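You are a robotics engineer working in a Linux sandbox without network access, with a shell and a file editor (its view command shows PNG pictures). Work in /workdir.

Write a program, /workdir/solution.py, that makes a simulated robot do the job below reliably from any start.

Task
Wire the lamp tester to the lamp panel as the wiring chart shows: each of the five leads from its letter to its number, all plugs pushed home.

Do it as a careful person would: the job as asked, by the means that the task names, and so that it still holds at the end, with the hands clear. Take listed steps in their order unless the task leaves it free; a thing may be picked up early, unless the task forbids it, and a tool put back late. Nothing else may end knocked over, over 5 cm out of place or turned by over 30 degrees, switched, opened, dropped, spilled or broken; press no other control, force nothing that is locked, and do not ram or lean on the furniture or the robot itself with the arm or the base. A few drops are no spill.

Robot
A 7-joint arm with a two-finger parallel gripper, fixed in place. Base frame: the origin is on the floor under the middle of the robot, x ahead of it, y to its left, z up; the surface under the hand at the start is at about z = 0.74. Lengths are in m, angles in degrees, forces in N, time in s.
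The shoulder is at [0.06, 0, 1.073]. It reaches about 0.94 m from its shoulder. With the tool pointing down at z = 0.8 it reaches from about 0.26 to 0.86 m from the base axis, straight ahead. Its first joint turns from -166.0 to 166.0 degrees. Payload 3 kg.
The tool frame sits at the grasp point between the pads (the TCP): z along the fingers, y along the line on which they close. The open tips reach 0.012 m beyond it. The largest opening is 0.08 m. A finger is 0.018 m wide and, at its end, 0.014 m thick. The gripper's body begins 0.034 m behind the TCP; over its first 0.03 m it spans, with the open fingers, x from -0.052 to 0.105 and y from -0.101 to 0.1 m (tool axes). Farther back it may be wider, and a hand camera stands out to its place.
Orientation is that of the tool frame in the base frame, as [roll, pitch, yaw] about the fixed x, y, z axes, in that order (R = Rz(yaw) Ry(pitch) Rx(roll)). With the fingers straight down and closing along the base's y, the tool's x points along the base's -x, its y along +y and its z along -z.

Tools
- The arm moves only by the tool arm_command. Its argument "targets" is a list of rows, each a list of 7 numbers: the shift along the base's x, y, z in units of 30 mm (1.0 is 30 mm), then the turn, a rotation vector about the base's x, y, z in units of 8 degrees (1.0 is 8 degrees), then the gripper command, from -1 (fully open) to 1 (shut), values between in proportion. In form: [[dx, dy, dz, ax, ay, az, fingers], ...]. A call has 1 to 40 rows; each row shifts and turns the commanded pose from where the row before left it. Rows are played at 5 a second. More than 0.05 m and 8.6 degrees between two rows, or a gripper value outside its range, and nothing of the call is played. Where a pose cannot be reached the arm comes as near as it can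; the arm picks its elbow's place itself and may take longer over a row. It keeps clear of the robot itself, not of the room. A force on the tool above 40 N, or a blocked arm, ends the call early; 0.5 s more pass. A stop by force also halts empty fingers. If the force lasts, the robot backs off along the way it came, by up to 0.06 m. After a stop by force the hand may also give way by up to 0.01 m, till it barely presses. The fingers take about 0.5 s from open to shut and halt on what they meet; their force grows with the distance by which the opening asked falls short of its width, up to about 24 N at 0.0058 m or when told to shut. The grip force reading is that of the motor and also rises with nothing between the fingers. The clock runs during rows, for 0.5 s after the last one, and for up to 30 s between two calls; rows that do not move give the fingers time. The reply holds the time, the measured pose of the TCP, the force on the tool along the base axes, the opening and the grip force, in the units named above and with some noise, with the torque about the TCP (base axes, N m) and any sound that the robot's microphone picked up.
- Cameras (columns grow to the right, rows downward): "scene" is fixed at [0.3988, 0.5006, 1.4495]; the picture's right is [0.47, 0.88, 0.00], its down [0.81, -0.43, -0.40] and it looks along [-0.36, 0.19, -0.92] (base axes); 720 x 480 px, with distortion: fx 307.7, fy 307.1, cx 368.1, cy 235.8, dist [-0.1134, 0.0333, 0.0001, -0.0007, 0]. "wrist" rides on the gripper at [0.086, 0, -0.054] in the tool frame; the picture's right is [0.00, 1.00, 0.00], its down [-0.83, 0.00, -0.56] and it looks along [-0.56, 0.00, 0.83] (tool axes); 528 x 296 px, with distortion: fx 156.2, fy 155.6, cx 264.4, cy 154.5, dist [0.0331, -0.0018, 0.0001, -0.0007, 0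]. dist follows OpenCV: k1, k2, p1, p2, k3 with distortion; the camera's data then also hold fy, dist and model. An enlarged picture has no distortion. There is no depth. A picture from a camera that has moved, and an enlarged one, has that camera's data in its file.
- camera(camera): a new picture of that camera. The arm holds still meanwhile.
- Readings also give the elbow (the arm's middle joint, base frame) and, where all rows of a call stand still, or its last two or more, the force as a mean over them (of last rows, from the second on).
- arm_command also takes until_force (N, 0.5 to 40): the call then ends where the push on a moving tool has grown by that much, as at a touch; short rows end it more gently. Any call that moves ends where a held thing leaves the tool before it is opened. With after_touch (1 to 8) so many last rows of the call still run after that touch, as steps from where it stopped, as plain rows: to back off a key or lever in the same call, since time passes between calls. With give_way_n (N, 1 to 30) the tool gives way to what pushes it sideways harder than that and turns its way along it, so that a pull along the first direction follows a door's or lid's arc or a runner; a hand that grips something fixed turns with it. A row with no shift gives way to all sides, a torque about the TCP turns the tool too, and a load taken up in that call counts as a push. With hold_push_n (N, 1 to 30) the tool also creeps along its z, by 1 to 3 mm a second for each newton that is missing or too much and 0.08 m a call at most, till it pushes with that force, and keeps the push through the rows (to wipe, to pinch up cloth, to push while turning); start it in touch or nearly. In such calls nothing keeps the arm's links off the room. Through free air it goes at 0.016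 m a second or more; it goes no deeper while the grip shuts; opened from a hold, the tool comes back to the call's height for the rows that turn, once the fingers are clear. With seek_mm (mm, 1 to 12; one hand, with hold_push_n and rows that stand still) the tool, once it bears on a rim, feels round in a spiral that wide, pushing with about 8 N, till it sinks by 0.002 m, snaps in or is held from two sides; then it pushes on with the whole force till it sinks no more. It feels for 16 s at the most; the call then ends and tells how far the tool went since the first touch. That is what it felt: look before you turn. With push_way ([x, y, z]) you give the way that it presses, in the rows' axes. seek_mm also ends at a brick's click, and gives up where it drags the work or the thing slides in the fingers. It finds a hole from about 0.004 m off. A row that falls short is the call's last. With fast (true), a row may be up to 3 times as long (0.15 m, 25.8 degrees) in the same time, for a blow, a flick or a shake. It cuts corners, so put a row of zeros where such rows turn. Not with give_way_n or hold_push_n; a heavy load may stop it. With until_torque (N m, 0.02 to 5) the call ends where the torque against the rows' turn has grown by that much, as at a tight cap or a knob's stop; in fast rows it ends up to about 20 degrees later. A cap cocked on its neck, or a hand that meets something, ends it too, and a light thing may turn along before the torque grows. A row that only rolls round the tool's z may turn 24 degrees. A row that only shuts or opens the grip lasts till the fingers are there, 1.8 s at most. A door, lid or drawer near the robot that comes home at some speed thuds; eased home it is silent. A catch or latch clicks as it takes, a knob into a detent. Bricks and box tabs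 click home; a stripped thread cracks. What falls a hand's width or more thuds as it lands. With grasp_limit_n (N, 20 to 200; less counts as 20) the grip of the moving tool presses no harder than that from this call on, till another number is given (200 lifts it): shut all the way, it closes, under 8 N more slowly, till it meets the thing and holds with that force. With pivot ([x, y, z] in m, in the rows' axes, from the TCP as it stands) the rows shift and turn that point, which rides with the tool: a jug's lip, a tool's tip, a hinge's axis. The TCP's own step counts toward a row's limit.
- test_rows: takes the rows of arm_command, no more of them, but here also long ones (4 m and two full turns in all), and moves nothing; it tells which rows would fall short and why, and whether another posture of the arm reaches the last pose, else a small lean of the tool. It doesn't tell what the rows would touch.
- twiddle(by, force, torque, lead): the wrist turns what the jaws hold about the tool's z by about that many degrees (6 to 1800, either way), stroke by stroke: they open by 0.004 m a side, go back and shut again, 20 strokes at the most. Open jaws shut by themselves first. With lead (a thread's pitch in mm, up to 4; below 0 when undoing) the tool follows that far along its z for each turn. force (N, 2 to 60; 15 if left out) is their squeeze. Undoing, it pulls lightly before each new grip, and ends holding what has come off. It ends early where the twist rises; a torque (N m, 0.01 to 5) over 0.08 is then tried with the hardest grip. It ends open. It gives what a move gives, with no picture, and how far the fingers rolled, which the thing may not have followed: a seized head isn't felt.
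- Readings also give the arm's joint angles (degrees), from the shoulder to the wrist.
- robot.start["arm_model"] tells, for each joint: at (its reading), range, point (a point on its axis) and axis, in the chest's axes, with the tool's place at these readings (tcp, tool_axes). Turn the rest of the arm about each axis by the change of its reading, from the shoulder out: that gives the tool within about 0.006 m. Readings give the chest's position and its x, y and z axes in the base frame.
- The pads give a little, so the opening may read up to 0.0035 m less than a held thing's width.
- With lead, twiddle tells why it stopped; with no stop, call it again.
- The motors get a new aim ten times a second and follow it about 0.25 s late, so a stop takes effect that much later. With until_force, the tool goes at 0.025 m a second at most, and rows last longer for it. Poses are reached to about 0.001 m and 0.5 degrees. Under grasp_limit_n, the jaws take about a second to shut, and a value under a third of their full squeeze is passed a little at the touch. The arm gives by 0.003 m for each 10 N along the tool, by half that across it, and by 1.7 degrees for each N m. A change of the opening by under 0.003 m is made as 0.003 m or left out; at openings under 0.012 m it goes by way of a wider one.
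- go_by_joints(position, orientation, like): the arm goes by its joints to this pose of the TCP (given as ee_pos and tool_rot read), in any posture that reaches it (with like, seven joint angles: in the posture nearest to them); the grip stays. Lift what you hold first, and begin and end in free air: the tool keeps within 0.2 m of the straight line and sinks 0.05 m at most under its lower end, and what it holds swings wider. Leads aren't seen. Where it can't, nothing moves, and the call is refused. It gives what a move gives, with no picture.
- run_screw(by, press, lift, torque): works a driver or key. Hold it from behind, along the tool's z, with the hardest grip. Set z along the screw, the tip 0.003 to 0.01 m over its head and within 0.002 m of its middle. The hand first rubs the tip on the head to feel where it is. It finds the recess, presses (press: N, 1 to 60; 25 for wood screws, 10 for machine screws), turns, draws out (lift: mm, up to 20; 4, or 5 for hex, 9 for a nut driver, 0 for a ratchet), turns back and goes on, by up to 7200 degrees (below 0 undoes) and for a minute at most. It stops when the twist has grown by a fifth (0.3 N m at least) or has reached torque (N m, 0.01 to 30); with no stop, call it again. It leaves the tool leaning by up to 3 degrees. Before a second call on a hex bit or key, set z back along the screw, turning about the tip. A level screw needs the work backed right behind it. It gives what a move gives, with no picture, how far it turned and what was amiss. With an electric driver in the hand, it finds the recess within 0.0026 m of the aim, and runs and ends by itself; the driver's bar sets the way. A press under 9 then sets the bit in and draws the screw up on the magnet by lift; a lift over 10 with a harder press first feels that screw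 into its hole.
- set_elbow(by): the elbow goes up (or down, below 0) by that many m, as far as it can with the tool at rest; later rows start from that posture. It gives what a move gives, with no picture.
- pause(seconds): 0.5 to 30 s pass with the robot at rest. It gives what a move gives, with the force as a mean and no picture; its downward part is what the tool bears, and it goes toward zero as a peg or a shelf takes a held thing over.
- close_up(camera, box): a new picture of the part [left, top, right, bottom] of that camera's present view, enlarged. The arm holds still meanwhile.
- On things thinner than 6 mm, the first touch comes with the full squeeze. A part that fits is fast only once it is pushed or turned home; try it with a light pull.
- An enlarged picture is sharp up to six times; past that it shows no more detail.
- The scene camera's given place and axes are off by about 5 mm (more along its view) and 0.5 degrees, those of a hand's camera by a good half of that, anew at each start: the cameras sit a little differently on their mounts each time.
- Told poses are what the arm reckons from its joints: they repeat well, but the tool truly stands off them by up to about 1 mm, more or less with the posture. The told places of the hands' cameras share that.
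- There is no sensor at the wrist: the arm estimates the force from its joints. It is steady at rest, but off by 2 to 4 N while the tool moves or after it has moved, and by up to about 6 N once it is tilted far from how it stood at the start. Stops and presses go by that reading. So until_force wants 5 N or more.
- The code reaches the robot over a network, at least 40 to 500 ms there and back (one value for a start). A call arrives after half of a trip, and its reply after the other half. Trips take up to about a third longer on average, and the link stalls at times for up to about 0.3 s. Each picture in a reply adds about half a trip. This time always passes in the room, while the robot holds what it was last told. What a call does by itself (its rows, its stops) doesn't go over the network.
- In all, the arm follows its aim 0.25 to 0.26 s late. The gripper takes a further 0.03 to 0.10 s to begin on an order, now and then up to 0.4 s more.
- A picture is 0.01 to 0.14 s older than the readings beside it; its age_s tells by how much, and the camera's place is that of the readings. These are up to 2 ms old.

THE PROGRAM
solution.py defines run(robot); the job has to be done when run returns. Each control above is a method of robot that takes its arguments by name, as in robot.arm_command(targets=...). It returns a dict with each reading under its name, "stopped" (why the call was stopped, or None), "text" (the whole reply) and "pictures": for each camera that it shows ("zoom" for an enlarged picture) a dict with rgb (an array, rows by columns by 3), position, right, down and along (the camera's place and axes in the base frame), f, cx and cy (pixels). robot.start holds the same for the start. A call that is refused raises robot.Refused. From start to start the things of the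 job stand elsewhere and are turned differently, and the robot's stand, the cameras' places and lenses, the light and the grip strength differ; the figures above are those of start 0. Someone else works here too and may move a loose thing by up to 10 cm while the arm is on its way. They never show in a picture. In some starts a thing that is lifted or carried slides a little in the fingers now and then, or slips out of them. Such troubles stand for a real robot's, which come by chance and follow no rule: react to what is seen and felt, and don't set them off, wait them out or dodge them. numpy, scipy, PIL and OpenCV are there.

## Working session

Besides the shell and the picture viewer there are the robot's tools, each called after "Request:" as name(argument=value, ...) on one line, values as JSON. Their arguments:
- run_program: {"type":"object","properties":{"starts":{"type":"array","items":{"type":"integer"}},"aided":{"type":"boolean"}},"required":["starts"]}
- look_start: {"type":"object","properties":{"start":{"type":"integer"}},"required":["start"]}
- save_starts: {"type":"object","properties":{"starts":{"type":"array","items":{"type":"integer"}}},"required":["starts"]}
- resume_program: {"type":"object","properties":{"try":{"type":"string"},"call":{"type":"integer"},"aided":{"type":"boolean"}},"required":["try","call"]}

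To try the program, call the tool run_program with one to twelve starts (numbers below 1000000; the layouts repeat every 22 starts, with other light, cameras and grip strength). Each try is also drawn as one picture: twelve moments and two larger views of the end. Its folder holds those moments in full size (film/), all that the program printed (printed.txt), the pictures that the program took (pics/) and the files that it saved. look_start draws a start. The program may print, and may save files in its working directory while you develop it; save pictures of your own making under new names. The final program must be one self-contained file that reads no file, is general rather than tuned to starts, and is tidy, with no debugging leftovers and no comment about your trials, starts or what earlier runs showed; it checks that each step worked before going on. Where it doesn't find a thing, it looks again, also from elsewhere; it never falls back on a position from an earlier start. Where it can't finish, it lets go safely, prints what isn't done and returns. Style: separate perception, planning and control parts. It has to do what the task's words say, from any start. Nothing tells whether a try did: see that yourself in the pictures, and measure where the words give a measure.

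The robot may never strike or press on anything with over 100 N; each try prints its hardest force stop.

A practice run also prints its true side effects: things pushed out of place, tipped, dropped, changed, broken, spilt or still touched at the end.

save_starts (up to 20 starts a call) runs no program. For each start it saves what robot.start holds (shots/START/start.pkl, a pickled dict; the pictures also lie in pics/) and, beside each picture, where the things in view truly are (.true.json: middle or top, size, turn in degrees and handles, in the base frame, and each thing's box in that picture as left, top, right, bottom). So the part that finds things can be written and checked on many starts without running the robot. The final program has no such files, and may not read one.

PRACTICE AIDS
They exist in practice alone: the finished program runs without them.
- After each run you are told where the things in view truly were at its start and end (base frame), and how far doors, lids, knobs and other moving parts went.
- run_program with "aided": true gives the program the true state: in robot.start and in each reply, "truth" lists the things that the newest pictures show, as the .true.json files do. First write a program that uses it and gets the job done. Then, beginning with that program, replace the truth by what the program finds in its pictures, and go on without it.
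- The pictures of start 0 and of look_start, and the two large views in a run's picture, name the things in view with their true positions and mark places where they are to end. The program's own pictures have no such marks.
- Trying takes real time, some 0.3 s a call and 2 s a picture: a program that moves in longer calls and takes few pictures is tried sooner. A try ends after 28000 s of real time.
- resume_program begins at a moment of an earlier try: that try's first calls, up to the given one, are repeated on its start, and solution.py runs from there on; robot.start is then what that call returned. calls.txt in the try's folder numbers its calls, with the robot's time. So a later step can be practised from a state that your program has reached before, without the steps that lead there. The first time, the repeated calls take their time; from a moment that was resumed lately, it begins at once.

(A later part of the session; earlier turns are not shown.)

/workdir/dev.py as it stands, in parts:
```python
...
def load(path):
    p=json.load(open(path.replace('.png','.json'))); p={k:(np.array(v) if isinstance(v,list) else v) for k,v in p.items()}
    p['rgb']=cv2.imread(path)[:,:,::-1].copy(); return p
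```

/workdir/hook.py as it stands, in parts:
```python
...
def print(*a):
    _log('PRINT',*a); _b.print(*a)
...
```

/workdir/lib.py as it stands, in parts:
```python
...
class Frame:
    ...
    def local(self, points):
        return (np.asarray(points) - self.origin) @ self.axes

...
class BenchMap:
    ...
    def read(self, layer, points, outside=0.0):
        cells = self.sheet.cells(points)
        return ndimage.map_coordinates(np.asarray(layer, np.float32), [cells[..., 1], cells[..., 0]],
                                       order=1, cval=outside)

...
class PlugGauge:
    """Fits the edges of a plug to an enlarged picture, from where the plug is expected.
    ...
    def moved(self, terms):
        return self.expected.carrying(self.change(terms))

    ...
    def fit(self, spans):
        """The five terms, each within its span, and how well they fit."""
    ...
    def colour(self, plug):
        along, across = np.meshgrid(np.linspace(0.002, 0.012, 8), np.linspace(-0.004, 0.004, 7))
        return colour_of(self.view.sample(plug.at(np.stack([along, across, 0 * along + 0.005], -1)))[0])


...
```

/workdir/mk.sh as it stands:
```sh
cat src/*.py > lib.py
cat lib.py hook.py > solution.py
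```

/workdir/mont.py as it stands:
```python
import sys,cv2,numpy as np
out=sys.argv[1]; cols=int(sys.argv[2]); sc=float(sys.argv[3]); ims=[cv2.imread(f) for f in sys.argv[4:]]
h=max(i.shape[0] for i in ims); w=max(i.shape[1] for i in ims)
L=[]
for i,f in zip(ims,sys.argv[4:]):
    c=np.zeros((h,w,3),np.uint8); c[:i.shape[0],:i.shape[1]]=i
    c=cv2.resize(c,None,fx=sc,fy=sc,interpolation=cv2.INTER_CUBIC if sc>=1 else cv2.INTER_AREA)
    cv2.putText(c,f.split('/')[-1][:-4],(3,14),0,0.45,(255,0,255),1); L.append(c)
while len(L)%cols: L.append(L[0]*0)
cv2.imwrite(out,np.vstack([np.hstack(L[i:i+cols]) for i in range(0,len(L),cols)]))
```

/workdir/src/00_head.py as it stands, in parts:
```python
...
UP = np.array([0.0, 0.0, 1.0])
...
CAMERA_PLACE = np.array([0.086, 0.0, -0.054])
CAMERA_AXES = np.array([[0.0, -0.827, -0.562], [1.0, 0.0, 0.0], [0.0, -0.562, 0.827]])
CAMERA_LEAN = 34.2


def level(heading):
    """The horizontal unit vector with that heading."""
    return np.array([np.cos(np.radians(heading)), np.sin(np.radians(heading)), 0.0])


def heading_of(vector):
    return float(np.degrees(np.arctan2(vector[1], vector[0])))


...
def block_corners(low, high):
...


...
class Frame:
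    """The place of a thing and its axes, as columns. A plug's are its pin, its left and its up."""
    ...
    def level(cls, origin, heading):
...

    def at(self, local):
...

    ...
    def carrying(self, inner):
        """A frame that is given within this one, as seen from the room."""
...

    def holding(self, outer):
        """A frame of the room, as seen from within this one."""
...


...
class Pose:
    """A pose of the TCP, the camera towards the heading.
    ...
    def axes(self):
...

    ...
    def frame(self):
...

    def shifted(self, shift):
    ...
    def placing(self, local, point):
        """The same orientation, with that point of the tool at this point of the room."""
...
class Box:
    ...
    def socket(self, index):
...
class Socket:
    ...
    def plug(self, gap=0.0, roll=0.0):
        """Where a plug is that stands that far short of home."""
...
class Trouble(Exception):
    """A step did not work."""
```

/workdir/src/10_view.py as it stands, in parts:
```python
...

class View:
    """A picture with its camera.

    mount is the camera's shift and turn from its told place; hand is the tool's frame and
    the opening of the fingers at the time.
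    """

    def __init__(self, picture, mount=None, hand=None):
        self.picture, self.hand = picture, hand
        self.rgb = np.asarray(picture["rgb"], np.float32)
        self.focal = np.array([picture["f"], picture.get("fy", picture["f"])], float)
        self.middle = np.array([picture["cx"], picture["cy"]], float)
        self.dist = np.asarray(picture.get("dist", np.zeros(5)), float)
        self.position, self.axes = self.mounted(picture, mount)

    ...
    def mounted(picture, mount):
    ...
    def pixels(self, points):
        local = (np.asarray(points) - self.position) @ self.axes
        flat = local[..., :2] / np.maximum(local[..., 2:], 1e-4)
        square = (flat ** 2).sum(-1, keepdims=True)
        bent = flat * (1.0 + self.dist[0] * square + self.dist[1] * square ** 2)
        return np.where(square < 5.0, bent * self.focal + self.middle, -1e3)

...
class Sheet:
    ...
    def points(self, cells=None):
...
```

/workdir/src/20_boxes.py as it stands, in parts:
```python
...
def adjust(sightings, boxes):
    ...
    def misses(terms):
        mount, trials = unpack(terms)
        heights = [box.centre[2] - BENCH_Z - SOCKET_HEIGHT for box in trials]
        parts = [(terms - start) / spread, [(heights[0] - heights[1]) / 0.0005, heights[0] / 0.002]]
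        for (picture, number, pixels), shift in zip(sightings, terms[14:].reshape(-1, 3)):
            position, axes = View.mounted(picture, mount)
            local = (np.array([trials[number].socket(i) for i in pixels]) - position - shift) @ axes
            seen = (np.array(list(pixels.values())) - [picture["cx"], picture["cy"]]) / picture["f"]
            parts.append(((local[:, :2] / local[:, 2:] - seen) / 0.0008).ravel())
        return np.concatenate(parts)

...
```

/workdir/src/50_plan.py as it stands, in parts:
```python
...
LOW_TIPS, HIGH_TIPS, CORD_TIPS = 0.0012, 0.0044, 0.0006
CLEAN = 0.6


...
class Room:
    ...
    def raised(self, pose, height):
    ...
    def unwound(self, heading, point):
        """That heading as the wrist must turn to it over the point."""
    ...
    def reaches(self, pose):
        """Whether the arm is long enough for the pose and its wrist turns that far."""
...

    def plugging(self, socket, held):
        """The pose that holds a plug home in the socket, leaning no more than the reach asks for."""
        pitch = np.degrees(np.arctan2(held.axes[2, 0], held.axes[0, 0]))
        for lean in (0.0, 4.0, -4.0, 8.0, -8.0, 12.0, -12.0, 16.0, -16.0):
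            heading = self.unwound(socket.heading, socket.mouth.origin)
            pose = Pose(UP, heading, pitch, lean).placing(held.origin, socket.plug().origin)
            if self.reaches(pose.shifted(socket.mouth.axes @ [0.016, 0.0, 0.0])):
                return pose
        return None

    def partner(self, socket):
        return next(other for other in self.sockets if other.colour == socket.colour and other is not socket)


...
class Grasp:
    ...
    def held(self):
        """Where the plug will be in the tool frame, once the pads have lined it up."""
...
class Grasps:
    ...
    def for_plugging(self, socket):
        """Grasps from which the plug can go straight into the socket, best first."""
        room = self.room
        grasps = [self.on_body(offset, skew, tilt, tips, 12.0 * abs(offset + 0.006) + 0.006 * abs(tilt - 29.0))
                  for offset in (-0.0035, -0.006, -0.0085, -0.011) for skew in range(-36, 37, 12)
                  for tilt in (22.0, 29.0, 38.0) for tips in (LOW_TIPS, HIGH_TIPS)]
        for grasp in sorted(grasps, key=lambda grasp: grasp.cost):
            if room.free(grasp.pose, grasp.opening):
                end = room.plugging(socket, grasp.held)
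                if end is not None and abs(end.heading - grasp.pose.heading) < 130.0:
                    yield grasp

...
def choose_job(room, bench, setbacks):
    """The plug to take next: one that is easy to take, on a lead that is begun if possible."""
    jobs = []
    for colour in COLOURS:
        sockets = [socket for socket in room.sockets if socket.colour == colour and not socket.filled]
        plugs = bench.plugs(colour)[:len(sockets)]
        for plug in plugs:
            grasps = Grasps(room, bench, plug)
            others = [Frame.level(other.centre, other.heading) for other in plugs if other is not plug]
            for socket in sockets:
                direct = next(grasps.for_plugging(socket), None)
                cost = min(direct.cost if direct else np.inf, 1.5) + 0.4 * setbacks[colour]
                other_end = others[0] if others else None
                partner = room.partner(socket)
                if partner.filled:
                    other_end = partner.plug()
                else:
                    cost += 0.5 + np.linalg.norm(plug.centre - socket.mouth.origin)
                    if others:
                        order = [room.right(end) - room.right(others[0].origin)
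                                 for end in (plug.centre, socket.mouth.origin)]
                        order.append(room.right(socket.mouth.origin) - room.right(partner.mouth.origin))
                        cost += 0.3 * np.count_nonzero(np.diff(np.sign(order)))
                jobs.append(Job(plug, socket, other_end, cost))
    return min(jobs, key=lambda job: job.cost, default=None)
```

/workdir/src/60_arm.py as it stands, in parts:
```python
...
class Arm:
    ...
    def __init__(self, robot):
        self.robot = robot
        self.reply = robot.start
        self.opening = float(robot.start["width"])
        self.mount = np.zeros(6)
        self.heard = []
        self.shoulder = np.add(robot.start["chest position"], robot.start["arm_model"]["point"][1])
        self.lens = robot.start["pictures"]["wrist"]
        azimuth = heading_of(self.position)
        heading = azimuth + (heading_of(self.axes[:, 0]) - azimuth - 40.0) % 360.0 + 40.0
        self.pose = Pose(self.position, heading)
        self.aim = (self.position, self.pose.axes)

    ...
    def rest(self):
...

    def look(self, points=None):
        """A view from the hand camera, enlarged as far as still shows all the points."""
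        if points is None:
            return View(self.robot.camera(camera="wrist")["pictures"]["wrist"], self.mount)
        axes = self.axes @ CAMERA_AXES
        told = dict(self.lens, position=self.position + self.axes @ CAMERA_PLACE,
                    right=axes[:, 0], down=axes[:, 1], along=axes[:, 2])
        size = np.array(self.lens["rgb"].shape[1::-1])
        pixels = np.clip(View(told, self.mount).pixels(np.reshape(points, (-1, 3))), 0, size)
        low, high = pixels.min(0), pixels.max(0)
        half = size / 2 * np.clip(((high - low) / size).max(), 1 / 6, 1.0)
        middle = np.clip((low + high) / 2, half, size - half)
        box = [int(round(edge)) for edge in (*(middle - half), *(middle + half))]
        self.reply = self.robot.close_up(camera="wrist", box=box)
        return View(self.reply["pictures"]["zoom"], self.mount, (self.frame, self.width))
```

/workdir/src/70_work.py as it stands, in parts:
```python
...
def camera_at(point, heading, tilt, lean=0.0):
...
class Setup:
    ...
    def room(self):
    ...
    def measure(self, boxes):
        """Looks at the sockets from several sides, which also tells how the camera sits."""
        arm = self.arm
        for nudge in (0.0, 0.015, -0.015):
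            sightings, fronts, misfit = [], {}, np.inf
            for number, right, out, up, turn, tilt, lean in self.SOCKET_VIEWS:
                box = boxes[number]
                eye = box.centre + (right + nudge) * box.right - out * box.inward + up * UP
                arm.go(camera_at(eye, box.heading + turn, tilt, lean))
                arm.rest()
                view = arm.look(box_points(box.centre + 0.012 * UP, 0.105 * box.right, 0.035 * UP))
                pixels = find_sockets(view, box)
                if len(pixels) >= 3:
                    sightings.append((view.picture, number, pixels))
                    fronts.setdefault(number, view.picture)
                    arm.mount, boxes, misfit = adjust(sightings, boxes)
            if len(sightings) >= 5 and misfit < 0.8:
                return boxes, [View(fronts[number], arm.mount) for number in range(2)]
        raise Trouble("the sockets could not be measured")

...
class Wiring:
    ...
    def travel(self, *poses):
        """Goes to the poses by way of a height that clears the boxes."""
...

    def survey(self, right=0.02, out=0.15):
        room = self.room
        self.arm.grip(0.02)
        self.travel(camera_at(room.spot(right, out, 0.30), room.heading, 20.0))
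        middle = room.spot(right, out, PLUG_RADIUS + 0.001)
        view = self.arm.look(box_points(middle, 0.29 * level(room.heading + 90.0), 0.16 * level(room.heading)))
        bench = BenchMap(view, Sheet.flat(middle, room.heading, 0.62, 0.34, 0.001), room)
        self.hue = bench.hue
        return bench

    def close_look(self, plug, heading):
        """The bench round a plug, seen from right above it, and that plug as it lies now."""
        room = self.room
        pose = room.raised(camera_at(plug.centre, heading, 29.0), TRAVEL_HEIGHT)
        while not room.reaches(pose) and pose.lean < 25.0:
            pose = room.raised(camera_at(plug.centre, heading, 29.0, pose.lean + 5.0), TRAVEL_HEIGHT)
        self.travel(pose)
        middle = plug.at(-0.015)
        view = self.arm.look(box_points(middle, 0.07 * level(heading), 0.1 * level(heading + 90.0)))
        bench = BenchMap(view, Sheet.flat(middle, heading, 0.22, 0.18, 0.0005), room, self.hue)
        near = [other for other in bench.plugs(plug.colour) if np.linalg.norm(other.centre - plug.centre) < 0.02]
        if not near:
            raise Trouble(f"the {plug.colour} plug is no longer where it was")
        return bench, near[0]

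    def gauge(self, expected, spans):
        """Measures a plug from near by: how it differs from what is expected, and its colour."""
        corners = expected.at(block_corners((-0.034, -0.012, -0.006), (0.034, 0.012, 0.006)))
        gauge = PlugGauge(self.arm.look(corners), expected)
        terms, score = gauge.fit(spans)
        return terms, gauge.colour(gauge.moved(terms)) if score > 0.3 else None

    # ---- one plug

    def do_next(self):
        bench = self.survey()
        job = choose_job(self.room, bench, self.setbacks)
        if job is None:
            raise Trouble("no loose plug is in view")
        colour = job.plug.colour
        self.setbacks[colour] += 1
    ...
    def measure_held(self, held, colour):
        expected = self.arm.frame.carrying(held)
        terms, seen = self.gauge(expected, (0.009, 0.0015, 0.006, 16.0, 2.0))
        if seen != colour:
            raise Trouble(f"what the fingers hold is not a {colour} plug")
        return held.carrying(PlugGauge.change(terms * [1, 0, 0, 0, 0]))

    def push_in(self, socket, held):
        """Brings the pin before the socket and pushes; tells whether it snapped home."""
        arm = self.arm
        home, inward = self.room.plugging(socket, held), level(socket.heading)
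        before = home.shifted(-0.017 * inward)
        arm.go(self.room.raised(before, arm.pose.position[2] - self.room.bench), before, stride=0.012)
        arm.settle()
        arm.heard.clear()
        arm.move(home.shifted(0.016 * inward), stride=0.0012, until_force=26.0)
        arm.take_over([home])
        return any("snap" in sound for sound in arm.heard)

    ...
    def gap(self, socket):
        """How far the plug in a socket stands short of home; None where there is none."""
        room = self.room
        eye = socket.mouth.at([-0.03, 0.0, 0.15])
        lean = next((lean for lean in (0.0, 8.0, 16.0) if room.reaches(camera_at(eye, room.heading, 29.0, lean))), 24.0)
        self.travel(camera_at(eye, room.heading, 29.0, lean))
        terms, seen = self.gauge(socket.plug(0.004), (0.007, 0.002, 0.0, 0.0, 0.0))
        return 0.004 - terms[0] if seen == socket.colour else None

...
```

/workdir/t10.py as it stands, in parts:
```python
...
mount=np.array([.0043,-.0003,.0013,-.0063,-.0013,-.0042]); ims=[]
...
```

```bash
cd /workdir && cat > ed.py <<'EOF'
def sub(path,old,new):
    path='/workdir/'+path
    s=open(path).read(); assert s.count(old)==1,(path,s.count(old),old); open(path,'w').write(s.replace(old,new))
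def between(path,a,b,new):
    path='/workdir/'+path
    s=open(path).read(); i=s.index(a); j=s.index(b,i) if b else len(s); open(path,'w').write(s[:i]+new+s[j:])
EOF
python3 - <<'EOF'
from ed import *
between('src/50_plan.py','    def plugging(self','    def partner(','''    def leaning(self, pose_at):
        """The first pose in reach as the wrist leans more and more to either side, or None."""
        poses = (pose_at(side * lean) for lean in range(0, 29, 2) for side in (1.0, -1.0))
        return next((pose for pose in poses if self.reaches(pose)), None)

    def plugging(self, socket, held=USUAL_HOLD):
        """The pose that holds a plug home in the socket, leaning no more than the reach asks for."""
        pitch = np.degrees(np.arctan2(held.axes[2, 0], held.axes[0, 0]))
        heading = self.unwound(socket.heading, socket.mouth.origin)
        pushed = self.leaning(lambda lean: Pose(UP, heading, pitch, lean).placing(
            held.origin, socket.plug(-OVERTRAVEL).origin))
        return pushed and pushed.placing(held.origin, socket.plug().origin)

''')
sub('src/50_plan.py','CLEAN = 0.6\n','''OVERTRAVEL = 0.016
USUAL_TILT = 29.0
USUAL_HOLD = Pose(np.array([-0.006, 0.0, 0.0095]), 0.0, USUAL_TILT).frame.holding(Frame.level(np.zeros(3), 0.0))
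CLEAN = 0.6
''')
sub('src/50_plan.py','''+ 0.4 * setbacks[colour]
''','''+ 0.4 * setbacks[colour]
                cost -= 0.05 * abs(getattr(room.plugging(socket), "lean", 0.0))
''')
between('src/70_work.py','        pose = room.raised(camera_at(plug.centre, heading, 29.0), TRAVEL','        middle = plug.at','''        self.look_from(plug.centre * [1.0, 1.0, 0.0] + (room.bench + 0.198) * UP, heading)
''')
between('src/70_work.py','        room = self.room\n        eye = socket.mouth','        terms, seen = self.gauge(socket','''        self.look_from(socket.mouth.at([-0.03, 0.0, 0.158]), socket.heading)
''')
sub('src/70_work.py','''    def survey(self''','''    def look_from(self, eye, heading):
        """Brings the camera to that point, looking down."""
        heading = max(heading, heading_of(eye) + 50.0)
        pose = self.room.leaning(lambda lean: camera_at(eye, heading, USUAL_TILT, lean))
        if pose is None:
            raise Trouble("a place to look from is out of reach")
        self.travel(pose)

    def survey(self''')
sub('src/70_work.py','home.shifted(0.016 * inward)','home.shifted(OVERTRAVEL * inward)')
EOF
sh mk.sh; python3 t8.py
```

```text
1 blue P5 -0.32 2.1
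 r25:0.0/0.0 r68:0.38/0.4 y292:0.0/0.48c y331:None/0.73c g-45:0.0/0.08 g-88:0.0/0.0 b168:0.0/0.0 b210:0.0/0.0 w147:0.0/0.18 w106:0.14/0.4c
7 red T1 0.61 1.6
 r35:0.0/0.14 r-6:0.02/0.08 y304:0.16/0.05 y341:0.36/0.86c g-53:0.0/0.0 g-97:0.0/0.0 b197:0.0/0.0 b154:0.0/0.0 w20:0.38/0.41 w-24:0.36/0.38
8 blue P5 0.66 1.9
 r-17:0.41/0.46 r31:0.42/0.47 y276:0.05/0.08 y317:0.24/0.27 g-37:0.0/0.0 g-76:0.0/0.0 b186:0.0/0.0 b228:0.0/0.0 w55:0.0/0.0 w12:0.0/0.0
9 blue T4 0.6 2.0
 r136:0.39/0.44 r87:0.43/0.51 y255:0.0/0.02 y294:0.0/0.0 g-45:0.0/0.0 g-90:0.0/0.0 b125:0.0/0.14 b168:0.0/0.08 w51:0.0/0.08 w8:0.0/0.06
16 blue P5 -0.08 2.0
 r141:0.0/0.02 r99:0.0/0.0 y205:0.0/0.0 y250:0.0/0.08 g-40:0.38/0.19 g-84:0.0/0.0 b224:0.45/0.51 b176:0.39/0.45 w44:0.0/0.0 w5:0.0/0.08
6 red P2 0.59 1.6
 r117:0.0/0.14 r71:5.3/0.6c y281:0.0/0.08 y322:0.0/0.0 g-35:0.0/0.0 g-79:0.0/0.0 b184:0.0/0.18 b225:0.0/0.08 w56:4.02/0.39c w13:0.0/0.08
```

Request:
run_program(starts=[0,7], aided=true)

```text
start 0: the program crashed; ended at 4 s after 2 calls; force stops 0; side effects: none; picture: runs/010_start0/film.png
truly, at the start (base frame, m): green lead middle [0.232, 0.332, 0.743]; green plug middle [0.131, 0.408, 0.746], turned -135.0 degrees; green plug middle [0.163, 0.438, 0.746], turned -144.0 degrees; white lead middle [0.312, 0.333, 0.743]; white plug middle [0.229, 0.43, 0.746], turned -149.0 degrees; white plug middle [0.277, 0.455, 0.746], turned -151.0 degrees; red lead middle [0.298, 0.432, 0.743]; red plug middle [0.222, 0.534, 0.746], turned -153.0 degrees; red plug middle [0.261, 0.554, 0.746], turned -154.0 degrees; blue lead middle [0.442, 0.532, 0.743]; blue plug middle [0.332, 0.594, 0.746], turned -130.0 degrees; blue plug middle [0.36, 0.628, 0.746], turned -130.0 degrees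; yellow lead middle [0.53, 0.599, 0.743]; yellow plug middle [0.429, 0.655, 0.746], turned -109.0 degrees; yellow plug middle [0.443, 0.696, 0.746], turned -109.0 degrees; wiring chart middle [0.065, 0.788, 0.873], turned 50.0 degrees
truly, at the end (base frame, m): green lead middle [0.232, 0.332, 0.743]; green plug middle [0.131, 0.408, 0.746], turned -135.0 degrees; green plug middle [0.163, 0.438, 0.746], turned -144.0 degrees; white lead middle [0.312, 0.333, 0.743]; white plug middle [0.229, 0.43, 0.746], turned -149.0 degrees; white plug middle [0.277, 0.455, 0.746], turned -151.0 degrees; red lead middle [0.298, 0.432, 0.743]; red plug middle [0.222, 0.534, 0.746], turned -153.0 degrees; red plug middle [0.261, 0.554, 0.746], turned -154.0 degrees; blue lead middle [0.442, 0.532, 0.743]; blue plug middle [0.332, 0.594, 0.746], turned -130.0 degrees; blue plug middle [0.36, 0.628, 0.746], turned -130.0 degrees; yellow lead middle [0.53, 0.599, 0.743]; yellow plug middle [0.429, 0.655, 0.746], turned -109.0 degrees; yellow plug middle [0.443, 0.696, 0.746], turned -109.0 degrees; brake washer middle [0.558, 0.707, 0.744], turned 45.0 degrees
Traceback (most recent call last):
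  File "solution.py", line 1476, in run
    try: _run(_R(robot))
         ~~~~^^^^^^^^^^^
  File "solution.py", line 1396, in run
    room = Setup(arm).room()
  File "solution.py", line 1127, in room
    boxes, fronts = self.measure(self.find_boxes())
                                 ~~~~~~~~~~~~~~~^^
  File "solution.py", line 1149, in find_boxes
    view = self.arm.look(box_points(middle + 0.05 * UP + 0.04 * panel.inward,
  File "solution.py", line 1101, in look
    return View(self.reply["pictures"]["zoom"], self.mount, (self.frame, self.width))
                                                             ^^^^^^^^^^
  File "solution.py", line 1000, in frame
    return Frame(self.position, self.axes)
                 ^^^^^^^^^^^^^
  File "solution.py", line 992, in position
    return np.array(self.reply["ee_pos"], float)
                    ~~~~~~~~~~^^^^^^^^^^
KeyError: 'ee_pos'

During handling of the above exception, another exception occurred:

Traceback (most recent call last):
  File "solution.py", line 1478, in run
    _pk.dump(_D,open('D.pkl','wb')); _log('END real',round(_time.time()-t))
                                     ~~~~^^^^^^^^^^^^^^^^^^^^^^^^^^^^^^^^^^
  File "solution.py", line 1411, in _log
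    with open('log.txt','a') as f: _b.print(f"[{n} {arm.reply['clock'] if arm else 0:.0f}s]",*a,file=f)
                                                    ~~~~~~~~~^^^^^^^^^
KeyError: 'clock'

start 7: the program crashed; ended at 7 s after 4 calls; force stops 0; side effects: none; picture: runs/010_start7/film.png
truly, at the start (base frame, m): green lead middle [0.288, 0.289, 0.743]; green plug middle [0.183, 0.36, 0.746], turned -134.0 degrees; green plug middle [0.214, 0.392, 0.746], turned -134.0 degrees; white lead middle [0.387, 0.286, 0.743]; white plug middle [0.286, 0.362, 0.746], turned -137.0 degrees; white plug middle [0.318, 0.392, 0.746], turned -137.0 degrees; red lead middle [0.352, 0.4, 0.744]; red plug middle [0.234, 0.439, 0.746], turned -116.0 degrees; red plug middle [0.253, 0.478, 0.746], turned -116.0 degrees; blue lead middle [0.498, 0.4, 0.743]; blue plug middle [0.409, 0.49, 0.746], turned -145.0 degrees; blue plug middle [0.445, 0.515, 0.746], turned -145.0 degrees; yellow lead middle [0.568, 0.599, 0.743]; yellow plug middle [0.467, 0.646, 0.746], turned -102.0 degrees; yellow plug middle [0.476, 0.689, 0.746], turned -102.0 degrees
truly, at the end (base frame, m): green lead middle [0.288, 0.289, 0.743]; green plug middle [0.183, 0.36, 0.746], turned -134.0 degrees; green plug middle [0.214, 0.392, 0.746], turned -134.0 degrees; white lead middle [0.387, 0.286, 0.743]; white plug middle [0.286, 0.362, 0.746], turned -137.0 degrees; white plug middle [0.318, 0.392, 0.746], turned -137.0 degrees; red lead middle [0.352, 0.4, 0.744]; red plug middle [0.234, 0.439, 0.746], turned -116.0 degrees; red plug middle [0.253, 0.478, 0.746], turned -116.0 degrees; blue lead middle [0.498, 0.4, 0.743]; blue plug middle [0.409, 0.49, 0.746], turned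 -145.0 degrees; blue plug middle [0.445, 0.515, 0.746], turned -145.0 degrees; yellow lead middle [0.568, 0.599, 0.743]; yellow plug middle [0.467, 0.646, 0.746], turned -102.0 degrees; yellow plug middle [0.476, 0.689, 0.746], turned -102.0 degrees; brake washer middle [0.594, 0.672, 0.744], turned 45.0 degrees
Traceback (most recent call last):
  File "solution.py", line 1476, in run
    try: _run(_R(robot))
         ~~~~^^^^^^^^^^^
  File "solution.py", line 1396, in run
    room = Setup(arm).room()
  File "solution.py", line 1127, in room
    boxes, fronts = self.measure(self.find_boxes())
                                 ~~~~~~~~~~~~~~~^^
  File "solution.py", line 1149, in find_boxes
    view = self.arm.look(box_points(middle + 0.05 * UP + 0.04 * panel.inward,
  File "solution.py", line 1101, in look
    return View(self.reply["pictures"]["zoom"], self.mount, (self.frame, self.width))
                                                             ^^^^^^^^^^
  File "solution.py", line 1000, in frame
    return Frame(self.position, self.axes)
                 ^^^^^^^^^^^^^
  File "solution.py", line 992, in position
    return np.array(self.reply["ee_pos"], float)
                    ~~~~~~~~~~^^^^^^^^^^
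KeyError: 'ee_pos'

During handling of the above exception, another exception occurred:

Traceback (most recent call last):
  File "solution.py", line 1478, in run
    _pk.dump(_D,open('D.pkl','wb')); _log('END real',round(_time.time()-t))
                                     ~~~~^^^^^^^^^^^^^^^^^^^^^^^^^^^^^^^^^^
  File "solution.py", line 1411, in _log
    with open('log.txt','a') as f: _b.print(f"[{n} {arm.reply['clock'] if arm else 0:.0f}s]",*a,file=f)
                                                    ~~~~~~~~~^^^^^^^^^
KeyError: 'clock'
```

```bash
cd /workdir && wc -l src/*.py; cat > t9.py <<'EOF'
from lib import *
import pickle
np.set_printoptions(suppress=True,precision=3,linewidth=200)
for i in range(0,22,2):
    d=pickle.load(open(f'shots/{i}/start.pkl','rb')); p=d['pictures']['wrist']
    F=Frame(np.array(d['ee_pos']),Rotation.from_euler('xyz',d['tool_rot'],degrees=True).as_matrix())
    print(i,F.local(p['position']),F.axes.T@p['along'],p['f'],p['cx'],p['cy'],p['rgb'].shape)
EOF
python3 t9.py
```

```text
  166 src/00_head.py
  102 src/10_view.py
  145 src/20_boxes.py
    8 src/30_chart.py
  178 src/40_leads.py
  101 src/45_plugs.py
  268 src/50_plan.py
  135 src/60_arm.py
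  299 src/70_work.py
 1402 total
0 [ 0.086 -0.    -0.054] [-0.562 -0.002  0.827] 156.2 264.4 154.5 (296, 528, 3)
2 [ 0.086 -0.    -0.054] [-0.563  0.001  0.826] 156.2 264.4 154.5 (296, 528, 3)
4 [ 0.086 -0.    -0.054] [-0.562  0.     0.827] 156.2 264.4 154.5 (296, 528, 3)
6 [ 0.086 -0.    -0.053] [-0.561  0.     0.828] 156.2 264.4 154.5 (296, 528, 3)
8 [ 0.086  0.    -0.054] [-0.56  -0.     0.828] 156.2 264.4 154.5 (296, 528, 3)
10 [ 0.087  0.    -0.054] [-0.562  0.001  0.827] 156.2 264.4 154.5 (296, 528, 3)
12 [ 0.086  0.    -0.054] [-0.564  0.     0.826] 156.2 264.4 154.5 (296, 528, 3)
14 [ 0.086  0.    -0.054] [-0.562 -0.001  0.827] 156.2 264.4 154.5 (296, 528, 3)
16 [ 0.086  0.    -0.054] [-0.562 -0.002  0.827] 156.2 264.4 154.5 (296, 528, 3)
18 [ 0.086  0.    -0.054] [-0.563 -0.001  0.827] 156.2 264.4 154.5 (296, 528, 3)
20 [ 0.086  0.    -0.054] [-0.562 -0.001  0.827] 156.2 264.4 154.5 (296, 528, 3)
```

```bash
cd /workdir && python3 - <<'EOF'
from ed import *
between('src/60_arm.py','    def look(self',None,'''    def look(self, points=None):
        """A view from the hand camera, enlarged as far as still shows all the points."""
        self.rest()
        if points is None:
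            picture = self.robot.camera(camera="wrist")["pictures"]["wrist"]
        else:
            picture = self.robot.close_up(camera="wrist", box=self.zoom_box(points))["pictures"]["zoom"]
        return View(picture, self.mount, (camera_frame(picture).carrying(self.tool_in_camera), self.width))

    def zoom_box(self, points):
        camera = self.frame.carrying(self.camera_in_tool)
        told = dict(self.lens, position=camera.origin, **dict(zip(("right", "down", "along"), camera.axes.T)))
        size = np.array(self.lens["rgb"].shape[1::-1])
        pixels = np.clip(View(told, self.mount).pixels(points), 0, size)
        low, high = pixels.min(0), pixels.max(0)
        half = size / 2 * np.clip(((high - low) / size).max(), 1 / 6, 1.0)
        middle = np.clip((low + high) / 2, half, size - half)
        return [int(round(edge)) for edge in (*(middle - half), *(middle + half))]


''')
sub('src/60_arm.py','''        azimuth = heading_of(self.position)
''','''        self.camera_in_tool = self.frame.holding(camera_frame(self.lens))
        self.tool_in_camera = camera_frame(self.lens).holding(self.frame)
        azimuth = heading_of(self.position)
''')
sub('src/10_view.py','class View:','''def camera_frame(picture, mount=None):
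    """The camera's place and axes; mount is its shift and turn from what the picture tells."""
    told = Frame(np.asarray(picture["position"], float),
                 np.column_stack([picture["right"], picture["down"], picture["along"]]))
    return told if mount is None else told.carrying(Frame(mount[:3], Rotation.from_rotvec(mount[3:]).as_matrix()))


class View:''')
between('src/10_view.py','    """A picture with its camera.','    def __init__(self, picture','''    """A picture with its camera; hand is the tool's frame and the fingers' opening at the time."""

''')
between('src/10_view.py','        self.position, self.axes = self.mounted','        flat = local','''        self.camera = camera_frame(picture, mount)
        self.position = self.camera.origin

    def pixels(self, points):
        local = self.camera.local(points)
''')
sub('src/20_boxes.py','''            position, axes = View.mounted(picture, mount)
            local = (np.array([trials[number].socket(i) for i in pixels]) - position - shift) @ axes
''','''            local = camera_frame(picture, mount).local([trials[number].socket(i) - shift for i in pixels])
''')
sub('src/70_work.py','''                arm.rest()
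''','')
between('src/70_work.py','    def gauge(self','    # ---- one plug','''    def gauge(self, expected, spans, in_hand=False):
        """Measures a plug from near by: how it differs from what is expected, and its colour."""
        outline = expected.at(block_corners((-0.034, -0.012, -0.006), (0.034, 0.012, 0.006)))
        view = self.arm.look(self.arm.frame.at(outline) if in_hand else outline)
        gauge = PlugGauge(view, view.hand[0].carrying(expected) if in_hand else expected)
        terms, score = gauge.fit(spans)
        return terms, gauge.colour(gauge.moved(terms)) if score > 0.3 else None

''')
sub('src/70_work.py','''        expected = self.arm.frame.carrying(held)
        terms, seen = self.gauge(expected, (0.009, 0.0015, 0.006, 16.0, 2.0))''','''        terms, seen = self.gauge(held, (0.009, 0.0015, 0.006, 16.0, 2.0), in_hand=True)''')
sub('src/00_head.py','''CAMERA_AXES = np.array([[0.0, -0.827, -0.562], [1.0, 0.0, 0.0], [0.0, -0.562, 0.827]])
CAMERA_LEAN = 34.2
''','')
EOF
echo 'import numpy as np
CAMERA_AXES = np.array([[0.0, -0.827, -0.562], [1.0, 0.0, 0.0], [0.0, -0.562, 0.827]])' > cam.py; sed -i '1a from cam import *' t8.py t10.py; sh mk.sh; python3 t8.py | head -2
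```

```text
1 blue P5 -0.32 1.4
 r25:0.0/0.0 r68:0.38/0.4 y292:0.0/0.48c y331:None/0.73c g-45:0.0/0.08 g-88:0.0/0.0 b168:0.0/0.0 b210:0.0/0.0 w147:0.0/0.18 w106:0.14/0.4c
```

Request:
run_program(starts=[0], aided=true)

```text
start 0: the program ran to its end; ended at 473 s after 320 calls; force stops 0; side effects: none; picture: runs/011_start0/film.png
truly, at the start (base frame, m): green lead middle [0.232, 0.332, 0.743]; green plug middle [0.131, 0.408, 0.746], turned -135.0 degrees; green plug middle [0.163, 0.438, 0.746], turned -144.0 degrees; white lead middle [0.312, 0.333, 0.743]; white plug middle [0.229, 0.43, 0.746], turned -149.0 degrees; white plug middle [0.277, 0.455, 0.746], turned -151.0 degrees; red lead middle [0.298, 0.432, 0.743]; red plug middle [0.222, 0.534, 0.746], turned -153.0 degrees; red plug middle [0.261, 0.554, 0.746], turned -154.0 degrees; blue lead middle [0.442, 0.532, 0.743]; blue plug middle [0.332, 0.594, 0.746], turned -130.0 degrees; blue plug middle [0.36, 0.628, 0.746], turned -130.0 degrees; yellow lead middle [0.53, 0.599, 0.743]; yellow plug middle [0.429, 0.655, 0.746], turned -109.0 degrees; yellow plug middle [0.443, 0.696, 0.746], turned -109.0 degrees; wiring chart middle [0.065, 0.788, 0.873], turned 50.0 degrees
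truly, at the end (base frame, m): green lead middle [0.328, 0.529, 0.765]; green plug middle [0.171, 0.511, 0.78], turned -135.0 degrees; green plug middle [0.357, 0.698, 0.78], turned -135.0 degrees; white lead middle [0.352, 0.535, 0.762]; white plug middle [0.224, 0.565, 0.78], turned -135.0 degrees; white plug middle [0.33, 0.671, 0.78], turned -135.0 degrees; red lead middle [0.397, 0.479, 0.746]; red plug middle [0.265, 0.517, 0.746], turned 103.0 degrees; red plug middle [0.312, 0.53, 0.746], turned 41.0 degrees; blue lead middle [0.345, 0.553, 0.763]; blue plug middle [0.197, 0.538, 0.78], turned -135.0 degrees; blue plug middle [0.384, 0.724, 0.779], turned -135.0 degrees; yellow lead middle [0.306, 0.493, 0.76]; yellow plug middle [0.144, 0.484, 0.78], turned -135.0 degrees; yellow plug middle [0.277, 0.617, 0.78], turned -134.0 degrees; brake washer middle [0.558, 0.707, 0.744], turned 45.0 degrees
filled 10 calls 320 real 772
```

```bash
cd /workdir; cat runs/011_start0/log.txt | cut -c1-260; python3 mont.py v/a.png 3 0.75 runs/011_start0/s0*.png runs/011_start0/s[1-9]*.png
```

```text
[24 27s] chart {'red': (0, 1), 'yellow': (1, 0), 'green': (2, 3), 'blue': (3, 4), 'white': (4, 2)}
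[24 27s] boxes [(array([160.5, 520.9, 779.1]), np.float64(135.14)), (array([320.6, 680.8, 779.2]), np.float64(135.12))] [ 3.8  0.1  2.5 -2.8  1.1 -2.6]
[28 32s] SURVEY red(94,47)h-19s0.94 red(53,33)h-17s0.90 yellow(283,95)h26s0.90 yellow(322,76)h27s0.86 green(-58,60)h-7s0.81 green(-101,58)h2s0.77 blue(172,69)h5s0.93 blue(216,64)h5s0.91 white(35,129)h-16s0.95 white(-16,112)h-13s0.90
[28 32s] JOB red(94,47)h-19s0.94 socket 2 of the panel 0.61
[31 37s]  close red(95,47)h-19s1.00 (array([-0.4,  0.3, -0.2]), 0, 90)
[32 37s]  grasp body cost 0.00 skew 0 tilt 29 off -6.0 tips 1.2
[38 46s]  took w 0.0113 off [ 0.4 -0.4  0.1] F [0.  0.9 0.2]
[41 50s]  gauge [-0.2  0.  -3.2 -1.8  0.9] 0.64 red truth (array([0.2, 0.1, 0.1]), 1, 88)
[46 56s]    cmd {'until_force': 26.0} stop: stopped in row 28: the force on the tool changed by as much as was ask heard: snap  F [1.7, -0.3, -1.9] w 0.0112
[46 62s]  push True lean 0.0 plug-home [-0.1 -0.   0.7] w 0.0112 F [ 1.7 -0.3 -1.9]
[51 67s]  gauge [ 4.  -0.4  0.   0.   0. ] 0.64 red truth (array([ 3.8, -0.3,  0.8]), 1, 89)
[54 70s] SURVEY red(52,33)h-21s0.90 yellow(283,95)h26s0.90 yellow(322,76)h27s0.86 green(-57,59)h-7s0.81 green(-101,58)h3s0.78 blue(216,64)h5s0.90 blue(172,68)h4s0.78 white(37,129)h-10s0.94 white(-16,111)h-14s0.90
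[54 70s] JOB red(52,33)h-21s0.90 socket 1 of the tester 0.06
[57 75s]  close red(52,33)h-21s1.00 (array([ 0.1,  0.2, -0.2]), -1, 90)
[58 75s]  grasp body cost 0.05 skew 0 tilt 38 off -6.0 tips 1.2
[64 84s]  took w 0.0112 off [ 0.3  0.5 -0. ] F [-1.4  1.6 -1.6]
[67 88s]  gauge [-0.3 -0.1 -3.3 -1.7 -0.1] 0.65 red truth (array([-0.3, -0.1, -0.3]), 0, 90)
[72 94s]    cmd {'until_force': 26.0} stop: stopped in row 27: the force on the tool changed by as much as was ask heard: snap  F [0.7, -1.4, -0.9] w 0.0112
[72 100s]  push True lean 0.0 plug-home [0.5 0.1 0.4] w 0.0112 F [ 0.7 -1.4 -0.9]
[77 105s]  gauge [4.1 0.  0.  0.  0. ] 0.64 red truth (array([ 3.7, -0.1,  0.9]), 0, 91)
[80 109s] SURVEY yellow(283,95)h26s0.90 yellow(322,76)h27s0.85 green(-102,59)h5s0.81 green(-57,59)h-7s0.76 blue(216,64)h5s0.90 blue(173,68)h6s0.79 white(34,128)h-20s0.94 white(-16,112)h-14s0.80
[80 109s] JOB blue(216,64)h5s0.90 socket 5 of the panel 0.62
[83 114s]  close blue(217,65)h5s1.00 (array([-0. ,  0.3, -0.2]), 0, 90)
[84 114s]  grasp body cost 0.00 skew 0 tilt 29 off -6.0 tips 1.2
[89 121s]  took w 0.0112 off [-0.2 -0.4  0.1] F [-0.4  1.5 -0.7]
[92 125s]  gauge [ 0.5 -0.1 -2.4  0.   0.5] 0.53 blue truth (array([ 0.8,  0.1, -0.7]), 1, 90)
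[97 131s]    cmd {'until_force': 26.0} stop: stopped in row 27: the force on the tool changed by as much as was ask heard: snap  F [0.4, -3.3, -0.1] w 0.0112
[97 137s]  push True lean 0.0 plug-home [ 0.4 -0.2  1. ] w 0.0112 F [ 0.4 -3.3 -0.1]
[102 142s]  gauge [ 4.2 -0.4  0.   0.   0. ] 0.54 blue truth (array([ 4.3, -0.1,  0.8]), 1, 90)
[105 145s] SURVEY yellow(283,95)h26s0.90 yellow(326,80)h20s0.75 green(-102,59)h5s0.81 green(-57,59)h-7s0.75 blue(172,68)h6s0.79 white(34,128)h-20s0.94 white(-16,112)h-14s0.82
[105 145s] JOB white(34,128)h-20s0.94 socket 3 of the panel 0.73
[108 150s]  close white(35,128)h-19s1.00 (array([-0.3,  0. ,  0.8]), 0, 88)
[109 150s]  grasp body cost 0.00 skew 0 tilt 29 off -6.0 tips 1.2
[115 159s]  took w 0.0112 off [ 0.5 -0.2 -0.1] F [-0.4  0.  -2.6]
[118 164s]  gauge [ 0.  -0.1 -2.   0.   0.7] 0.48 white truth (array([ 1.1,  0.2, -0.2]), 0, 90)
[123 170s]    cmd {'until_force': 26.0} stop: stopped in row 28: the force on the tool changed by as much as was ask heard: snap  F [0.5, -0.7, -1.1] w 0.0112
[123 176s]  push True lean 0.0 plug-home [0.3 0.1 0.2] w 0.0112 F [ 0.5 -0.7 -1.1]
[128 181s]  gauge [ 4.1 -0.1  0.   0.   0. ] 0.47 white truth (array([4.4, 0.3, 0.8]), 0, 90)
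[131 185s] SURVEY yellow(283,95)h26s0.89 yellow(325,79)h22s0.74 green(-102,59)h5s0.81 green(-57,59)h-7s0.76 blue(172,68)h6s0.80 white(-18,108)h31s0.90
[131 185s] JOB white(-18,108)h31s0.90 socket 5 of the tester 0.71
[134 189s]  close white(-17,108)h30s0.96 (array([-1.1,  0.1, -0.2]), -1, 90)
[135 189s]  grasp body cost 0.68 skew 24 tilt 22 off -11.0 tips 4.4
[136 189s]  grasp body cost 0.67 skew -160 tilt 0 off -11.0 tips 4.4
[136 189s]  MOVE to (93,81) -50
[142 204s]  took w 0.011 off [ 0.1 -0.2  0. ] F [-1.3  1.2  1.1]
[147 211s]    cmd {} stop:  heard: pop, pop  F [-0.5, -0.2, -1.1] w 0.0197
[149 219s] SURVEY red(60,72)h70s0.92 red(106,99)h-13s0.79 yellow(283,95)h25s0.90 yellow(325,78)h22s0.75 green(-57,60)h-7s0.81 green(-101,58)h2s0.78 blue(173,69)h6s0.92 white(90,67)h4s0.85
[149 219s] JOB blue(173,69)h6s0.92 socket 4 of the tester 0.19
[152 223s]  close blue(173,69)h6s1.00 (array([-0.1,  0.5, -0.2]), 0, 90)
[153 223s]  grasp body cost 0.02 skew 0 tilt 29 off -6.0 tips 1.2
[158 231s]  took w 0.0112 off [-0.3  0.2 -0.1] F [ 0.4  1.3 -2.3]
[161 236s]  gauge [-0.1 -0.1 -2.2  0.1  0.2] 0.55 blue truth (array([ 0.3, -0.2, -0.5]), 0, 90)
[163 238s]    cmd {'until_force': 26.0} stop: stopped in row 27: the force on the tool changed by as much as was ask heard: snap  F [1.9, -1.6, 0.2] w 0.0112
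[163 244s]  push True lean 0.0 plug-home [0.3 0.  1. ] w 0.0112 F [ 1.9 -1.6  0.2]
[168 249s]  gauge [ 3.8 -0.3  0.   0.   0. ] 0.53 blue truth (array([4.2, 0.1, 0.9]), 0, 90)
[171 252s] SURVEY red(60,72)h70s0.92 red(106,99)h-12s0.76 yellow(323,77)h24s0.86 yellow(283,96)h27s0.78 green(-57,60)h-7s0.81 green(-101,59)h3s0.77 white(90,67)h4s0.85
[171 252s] JOB green(-57,60)h-7s0.81 socket 4 of the panel 0.83
[174 258s]  close green(-58,60)h-8s1.00 (array([ 0. , -0.4, -0.2]), -1, 90)
[175 258s]  grasp body cost 0.00 skew 0 tilt 29 off -6.0 tips 1.2
[181 266s]  took w 0.0113 off [ 0.  -0.   0.6] F [-0.2 -0.2 -1.7]
[184 273s]  gauge [ 0.  -0.2 -2.3  0.2 -0.7] 0.6 green truth (array([ 0.5, -0.1,  0. ]), 0, 90)
[189 279s]    cmd {'until_force': 26.0} stop: stopped in row 28: the force on the tool changed by as much as was ask heard: snap  F [0.3, -3.1, 0.3] w 0.0113
[189 285s]  push True lean 0.0 plug-home [ 0.1 -0.2  0.2] w 0.0113 F [ 0.3 -3.1  0.3]
[194 290s]  gauge [ 3.9 -0.3  0.   0.   0. ] 0.61 green truth (array([4.3, 0.1, 0.8]), 1, 91)
[197 294s] SURVEY red(59,71)h70s0.92 red(106,99)h-12s0.77 yellow(323,77)h25s0.86 yellow(283,95)h26s0.76 green(-100,57)h66s0.94 white(90,66)h4s0.85
[197 294s] JOB green(-100,57)h66s0.94 socket 3 of the tester 0.25
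[200 299s]  close green(-98,57)h66s1.00 (array([-0.5,  0.3, -0.2]), -1, 90)
[201 299s]  grasp body cost 0.25 skew -36 tilt 29 off -6.0 tips 1.2
[207 308s]  took w 0.0113 off [-0.3  0.2  0.6] F [ 0.3 -0.6  0.7]
[210 312s]  gauge [ 2.2  0.2 -3.   1.9  1.1] 0.59 green truth (array([2.8, 0. , 0.3]), 1, 92)
[215 318s]    cmd {'until_force': 26.0} stop: stopped in row 26: the force on the tool changed by as much as was ask heard: snap  F [0.5, -0.4, -3.2] w 0.0113
[215 323s]  push True lean 0.0 plug-home [-0.3 -0.1 -0.2] w 0.0113 F [ 0.5 -0.4 -3.2]
[220 328s]  gauge [ 3.9 -0.5  0.   0.   0. ] 0.59 green truth (array([ 3.6, -0.4,  0.9]), 0, 91)
[223 332s] SURVEY red(59,71)h69s0.92 red(106,99)h-13s0.77 yellow(323,76)h25s0.86 yellow(283,95)h26s0.76 white(90,66)h4s0.85
[223 332s] JOB white(90,66)h4s0.85 socket 5 of the tester 1.5
[226 336s]  close white(90,67)h4s0.92 (array([-1.1, -0.2, -0.2]), 0, 90)
[227 336s]  grasp body cost 5.93 skew 0 tilt 29 off -3.5 tips 4.4
[228 336s]  grasp body cost 0.27 skew -20 tilt 25 off 6.0 tips 1.2
[228 336s]  MOVE to (153,64) 16
[235 347s]  took w 0.0112 off [-0.   0.6  0.7] F [-0.8 -0.4 -0.8]
[242 357s] SURVEY red(71,77)h69s0.93 red(122,128)h-155s0.68 red(117,96)h1s0.60 yellow(323,76)h25s0.86 yellow(283,96)h27s0.77 white(151,68)h-16s0.98
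[242 357s] JOB white(151,68)h-16s0.98 socket 5 of the tester 0.0
[245 361s]  close white(151,69)h-16s1.00 (array([-0.4,  0. ,  0.8]), -1, 87)
[246 361s]  grasp body cost 0.00 skew 0 tilt 29 off -6.0 tips 1.2
[252 370s]  took w 0.0112 off [ 0.1 -0.4  0.3] F [-0.4  1.1 -0.3]
[255 373s]  gauge [-0.  -0.1 -1.8 -2.7  0. ] 0.48 white truth (array([0.4, 0.5, 0.6]), 0, 87)
[259 378s]    cmd {'until_force': 26.0} stop: stopped in row 28: the force on the tool changed by as much as was ask heard: snap  F [0.7, -0.8, -0.7] w 0.0112
[259 384s]  push True lean 0.0 plug-home [0.3 0.2 0.1] w 0.0112 F [ 0.7 -0.8 -0.7]
[264 389s]  gauge [ 3.7 -0.6  0.   0.   0. ] 0.44 white truth (array([ 4.1, -0.1,  0.9]), 0, 90)
[267 393s] SURVEY red(123,95)h20s0.96 red(69,77)h65s0.85 yellow(323,76)h25s0.86 yellow(283,95)h26s0.77
[267 393s] JOB yellow(283,95)h26s0.77 socket 2 of the tester 2.34
[270 398s]  close yellow(284,96)h26s0.90 (array([ 0.2, -0.7, -0.2]), 0, 90)
[271 398s]  grasp body cost 0.52 skew 12 tilt 22 off -11.0 tips 1.2
[278 407s]  took w 0.0113 off [-0.3  0.2  0. ] F [ 0.6  0.2 -0.2]
[281 415s]  gauge [ 0.3 -0.3 -3.3 -0.3 -0.5] 0.67 yellow truth (array([ 1.7,  0.2, -0.4]), -1, 89)
[286 421s]    cmd {'until_force': 26.0} stop: stopped in row 26: the force on the tool changed by as much as was ask heard: snap  F [0.0, -0.4, -0.4] w 0.0112
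[286 427s]  push True lean 0.0 plug-home [-0.1 -0.1  0.8] w 0.0112 F [ 0.  -0.4 -0.4]
[291 431s]  gauge [ 4.4 -0.3  0.   0.   0. ] 0.68 yellow truth (array([ 3.7, -0.2,  0.9]), 0, 90)
[294 435s] SURVEY red(116,97)h7s0.95 red(68,76)h58s0.87 yellow(301,85)h-44s0.95
[294 435s] JOB yellow(301,85)h-44s0.95 socket 1 of the panel 1.5
[297 440s]  close yellow(301,87)h-42s1.00 (array([-0.5,  0.7, -0.2]), 0, 90)
[298 440s]  grasp body cost 0.50 skew 12 tilt 22 off -11.0 tips 1.2
[305 449s]  took w 0.0113 off [-0.4  0.4 -0.3] F [-0.1 -0.1  0. ]
[308 454s]  gauge [-0.1  0.1 -1.8  1.5  1.1] 0.65 yellow truth (array([ 0.6,  0.2, -0.5]), 1, 91)
[312 459s]    cmd {'until_force': 26.0} stop: stopped in row 28: the force on the tool changed by as much as was ask heard: snap  F [2.6, -2.5, -1.6] w 0.0113
[312 465s]  push True lean 0.0 plug-home [ 0.4 -0.2  0.2] w 0.0113 F [ 2.6 -2.5 -1.6]
[317 470s]  gauge [ 4.4 -0.1  0.   0.   0. ] 0.68 yellow truth (array([ 3.9, -0.1,  0.8]), 1, 91)
[320 473s] END real 772
```

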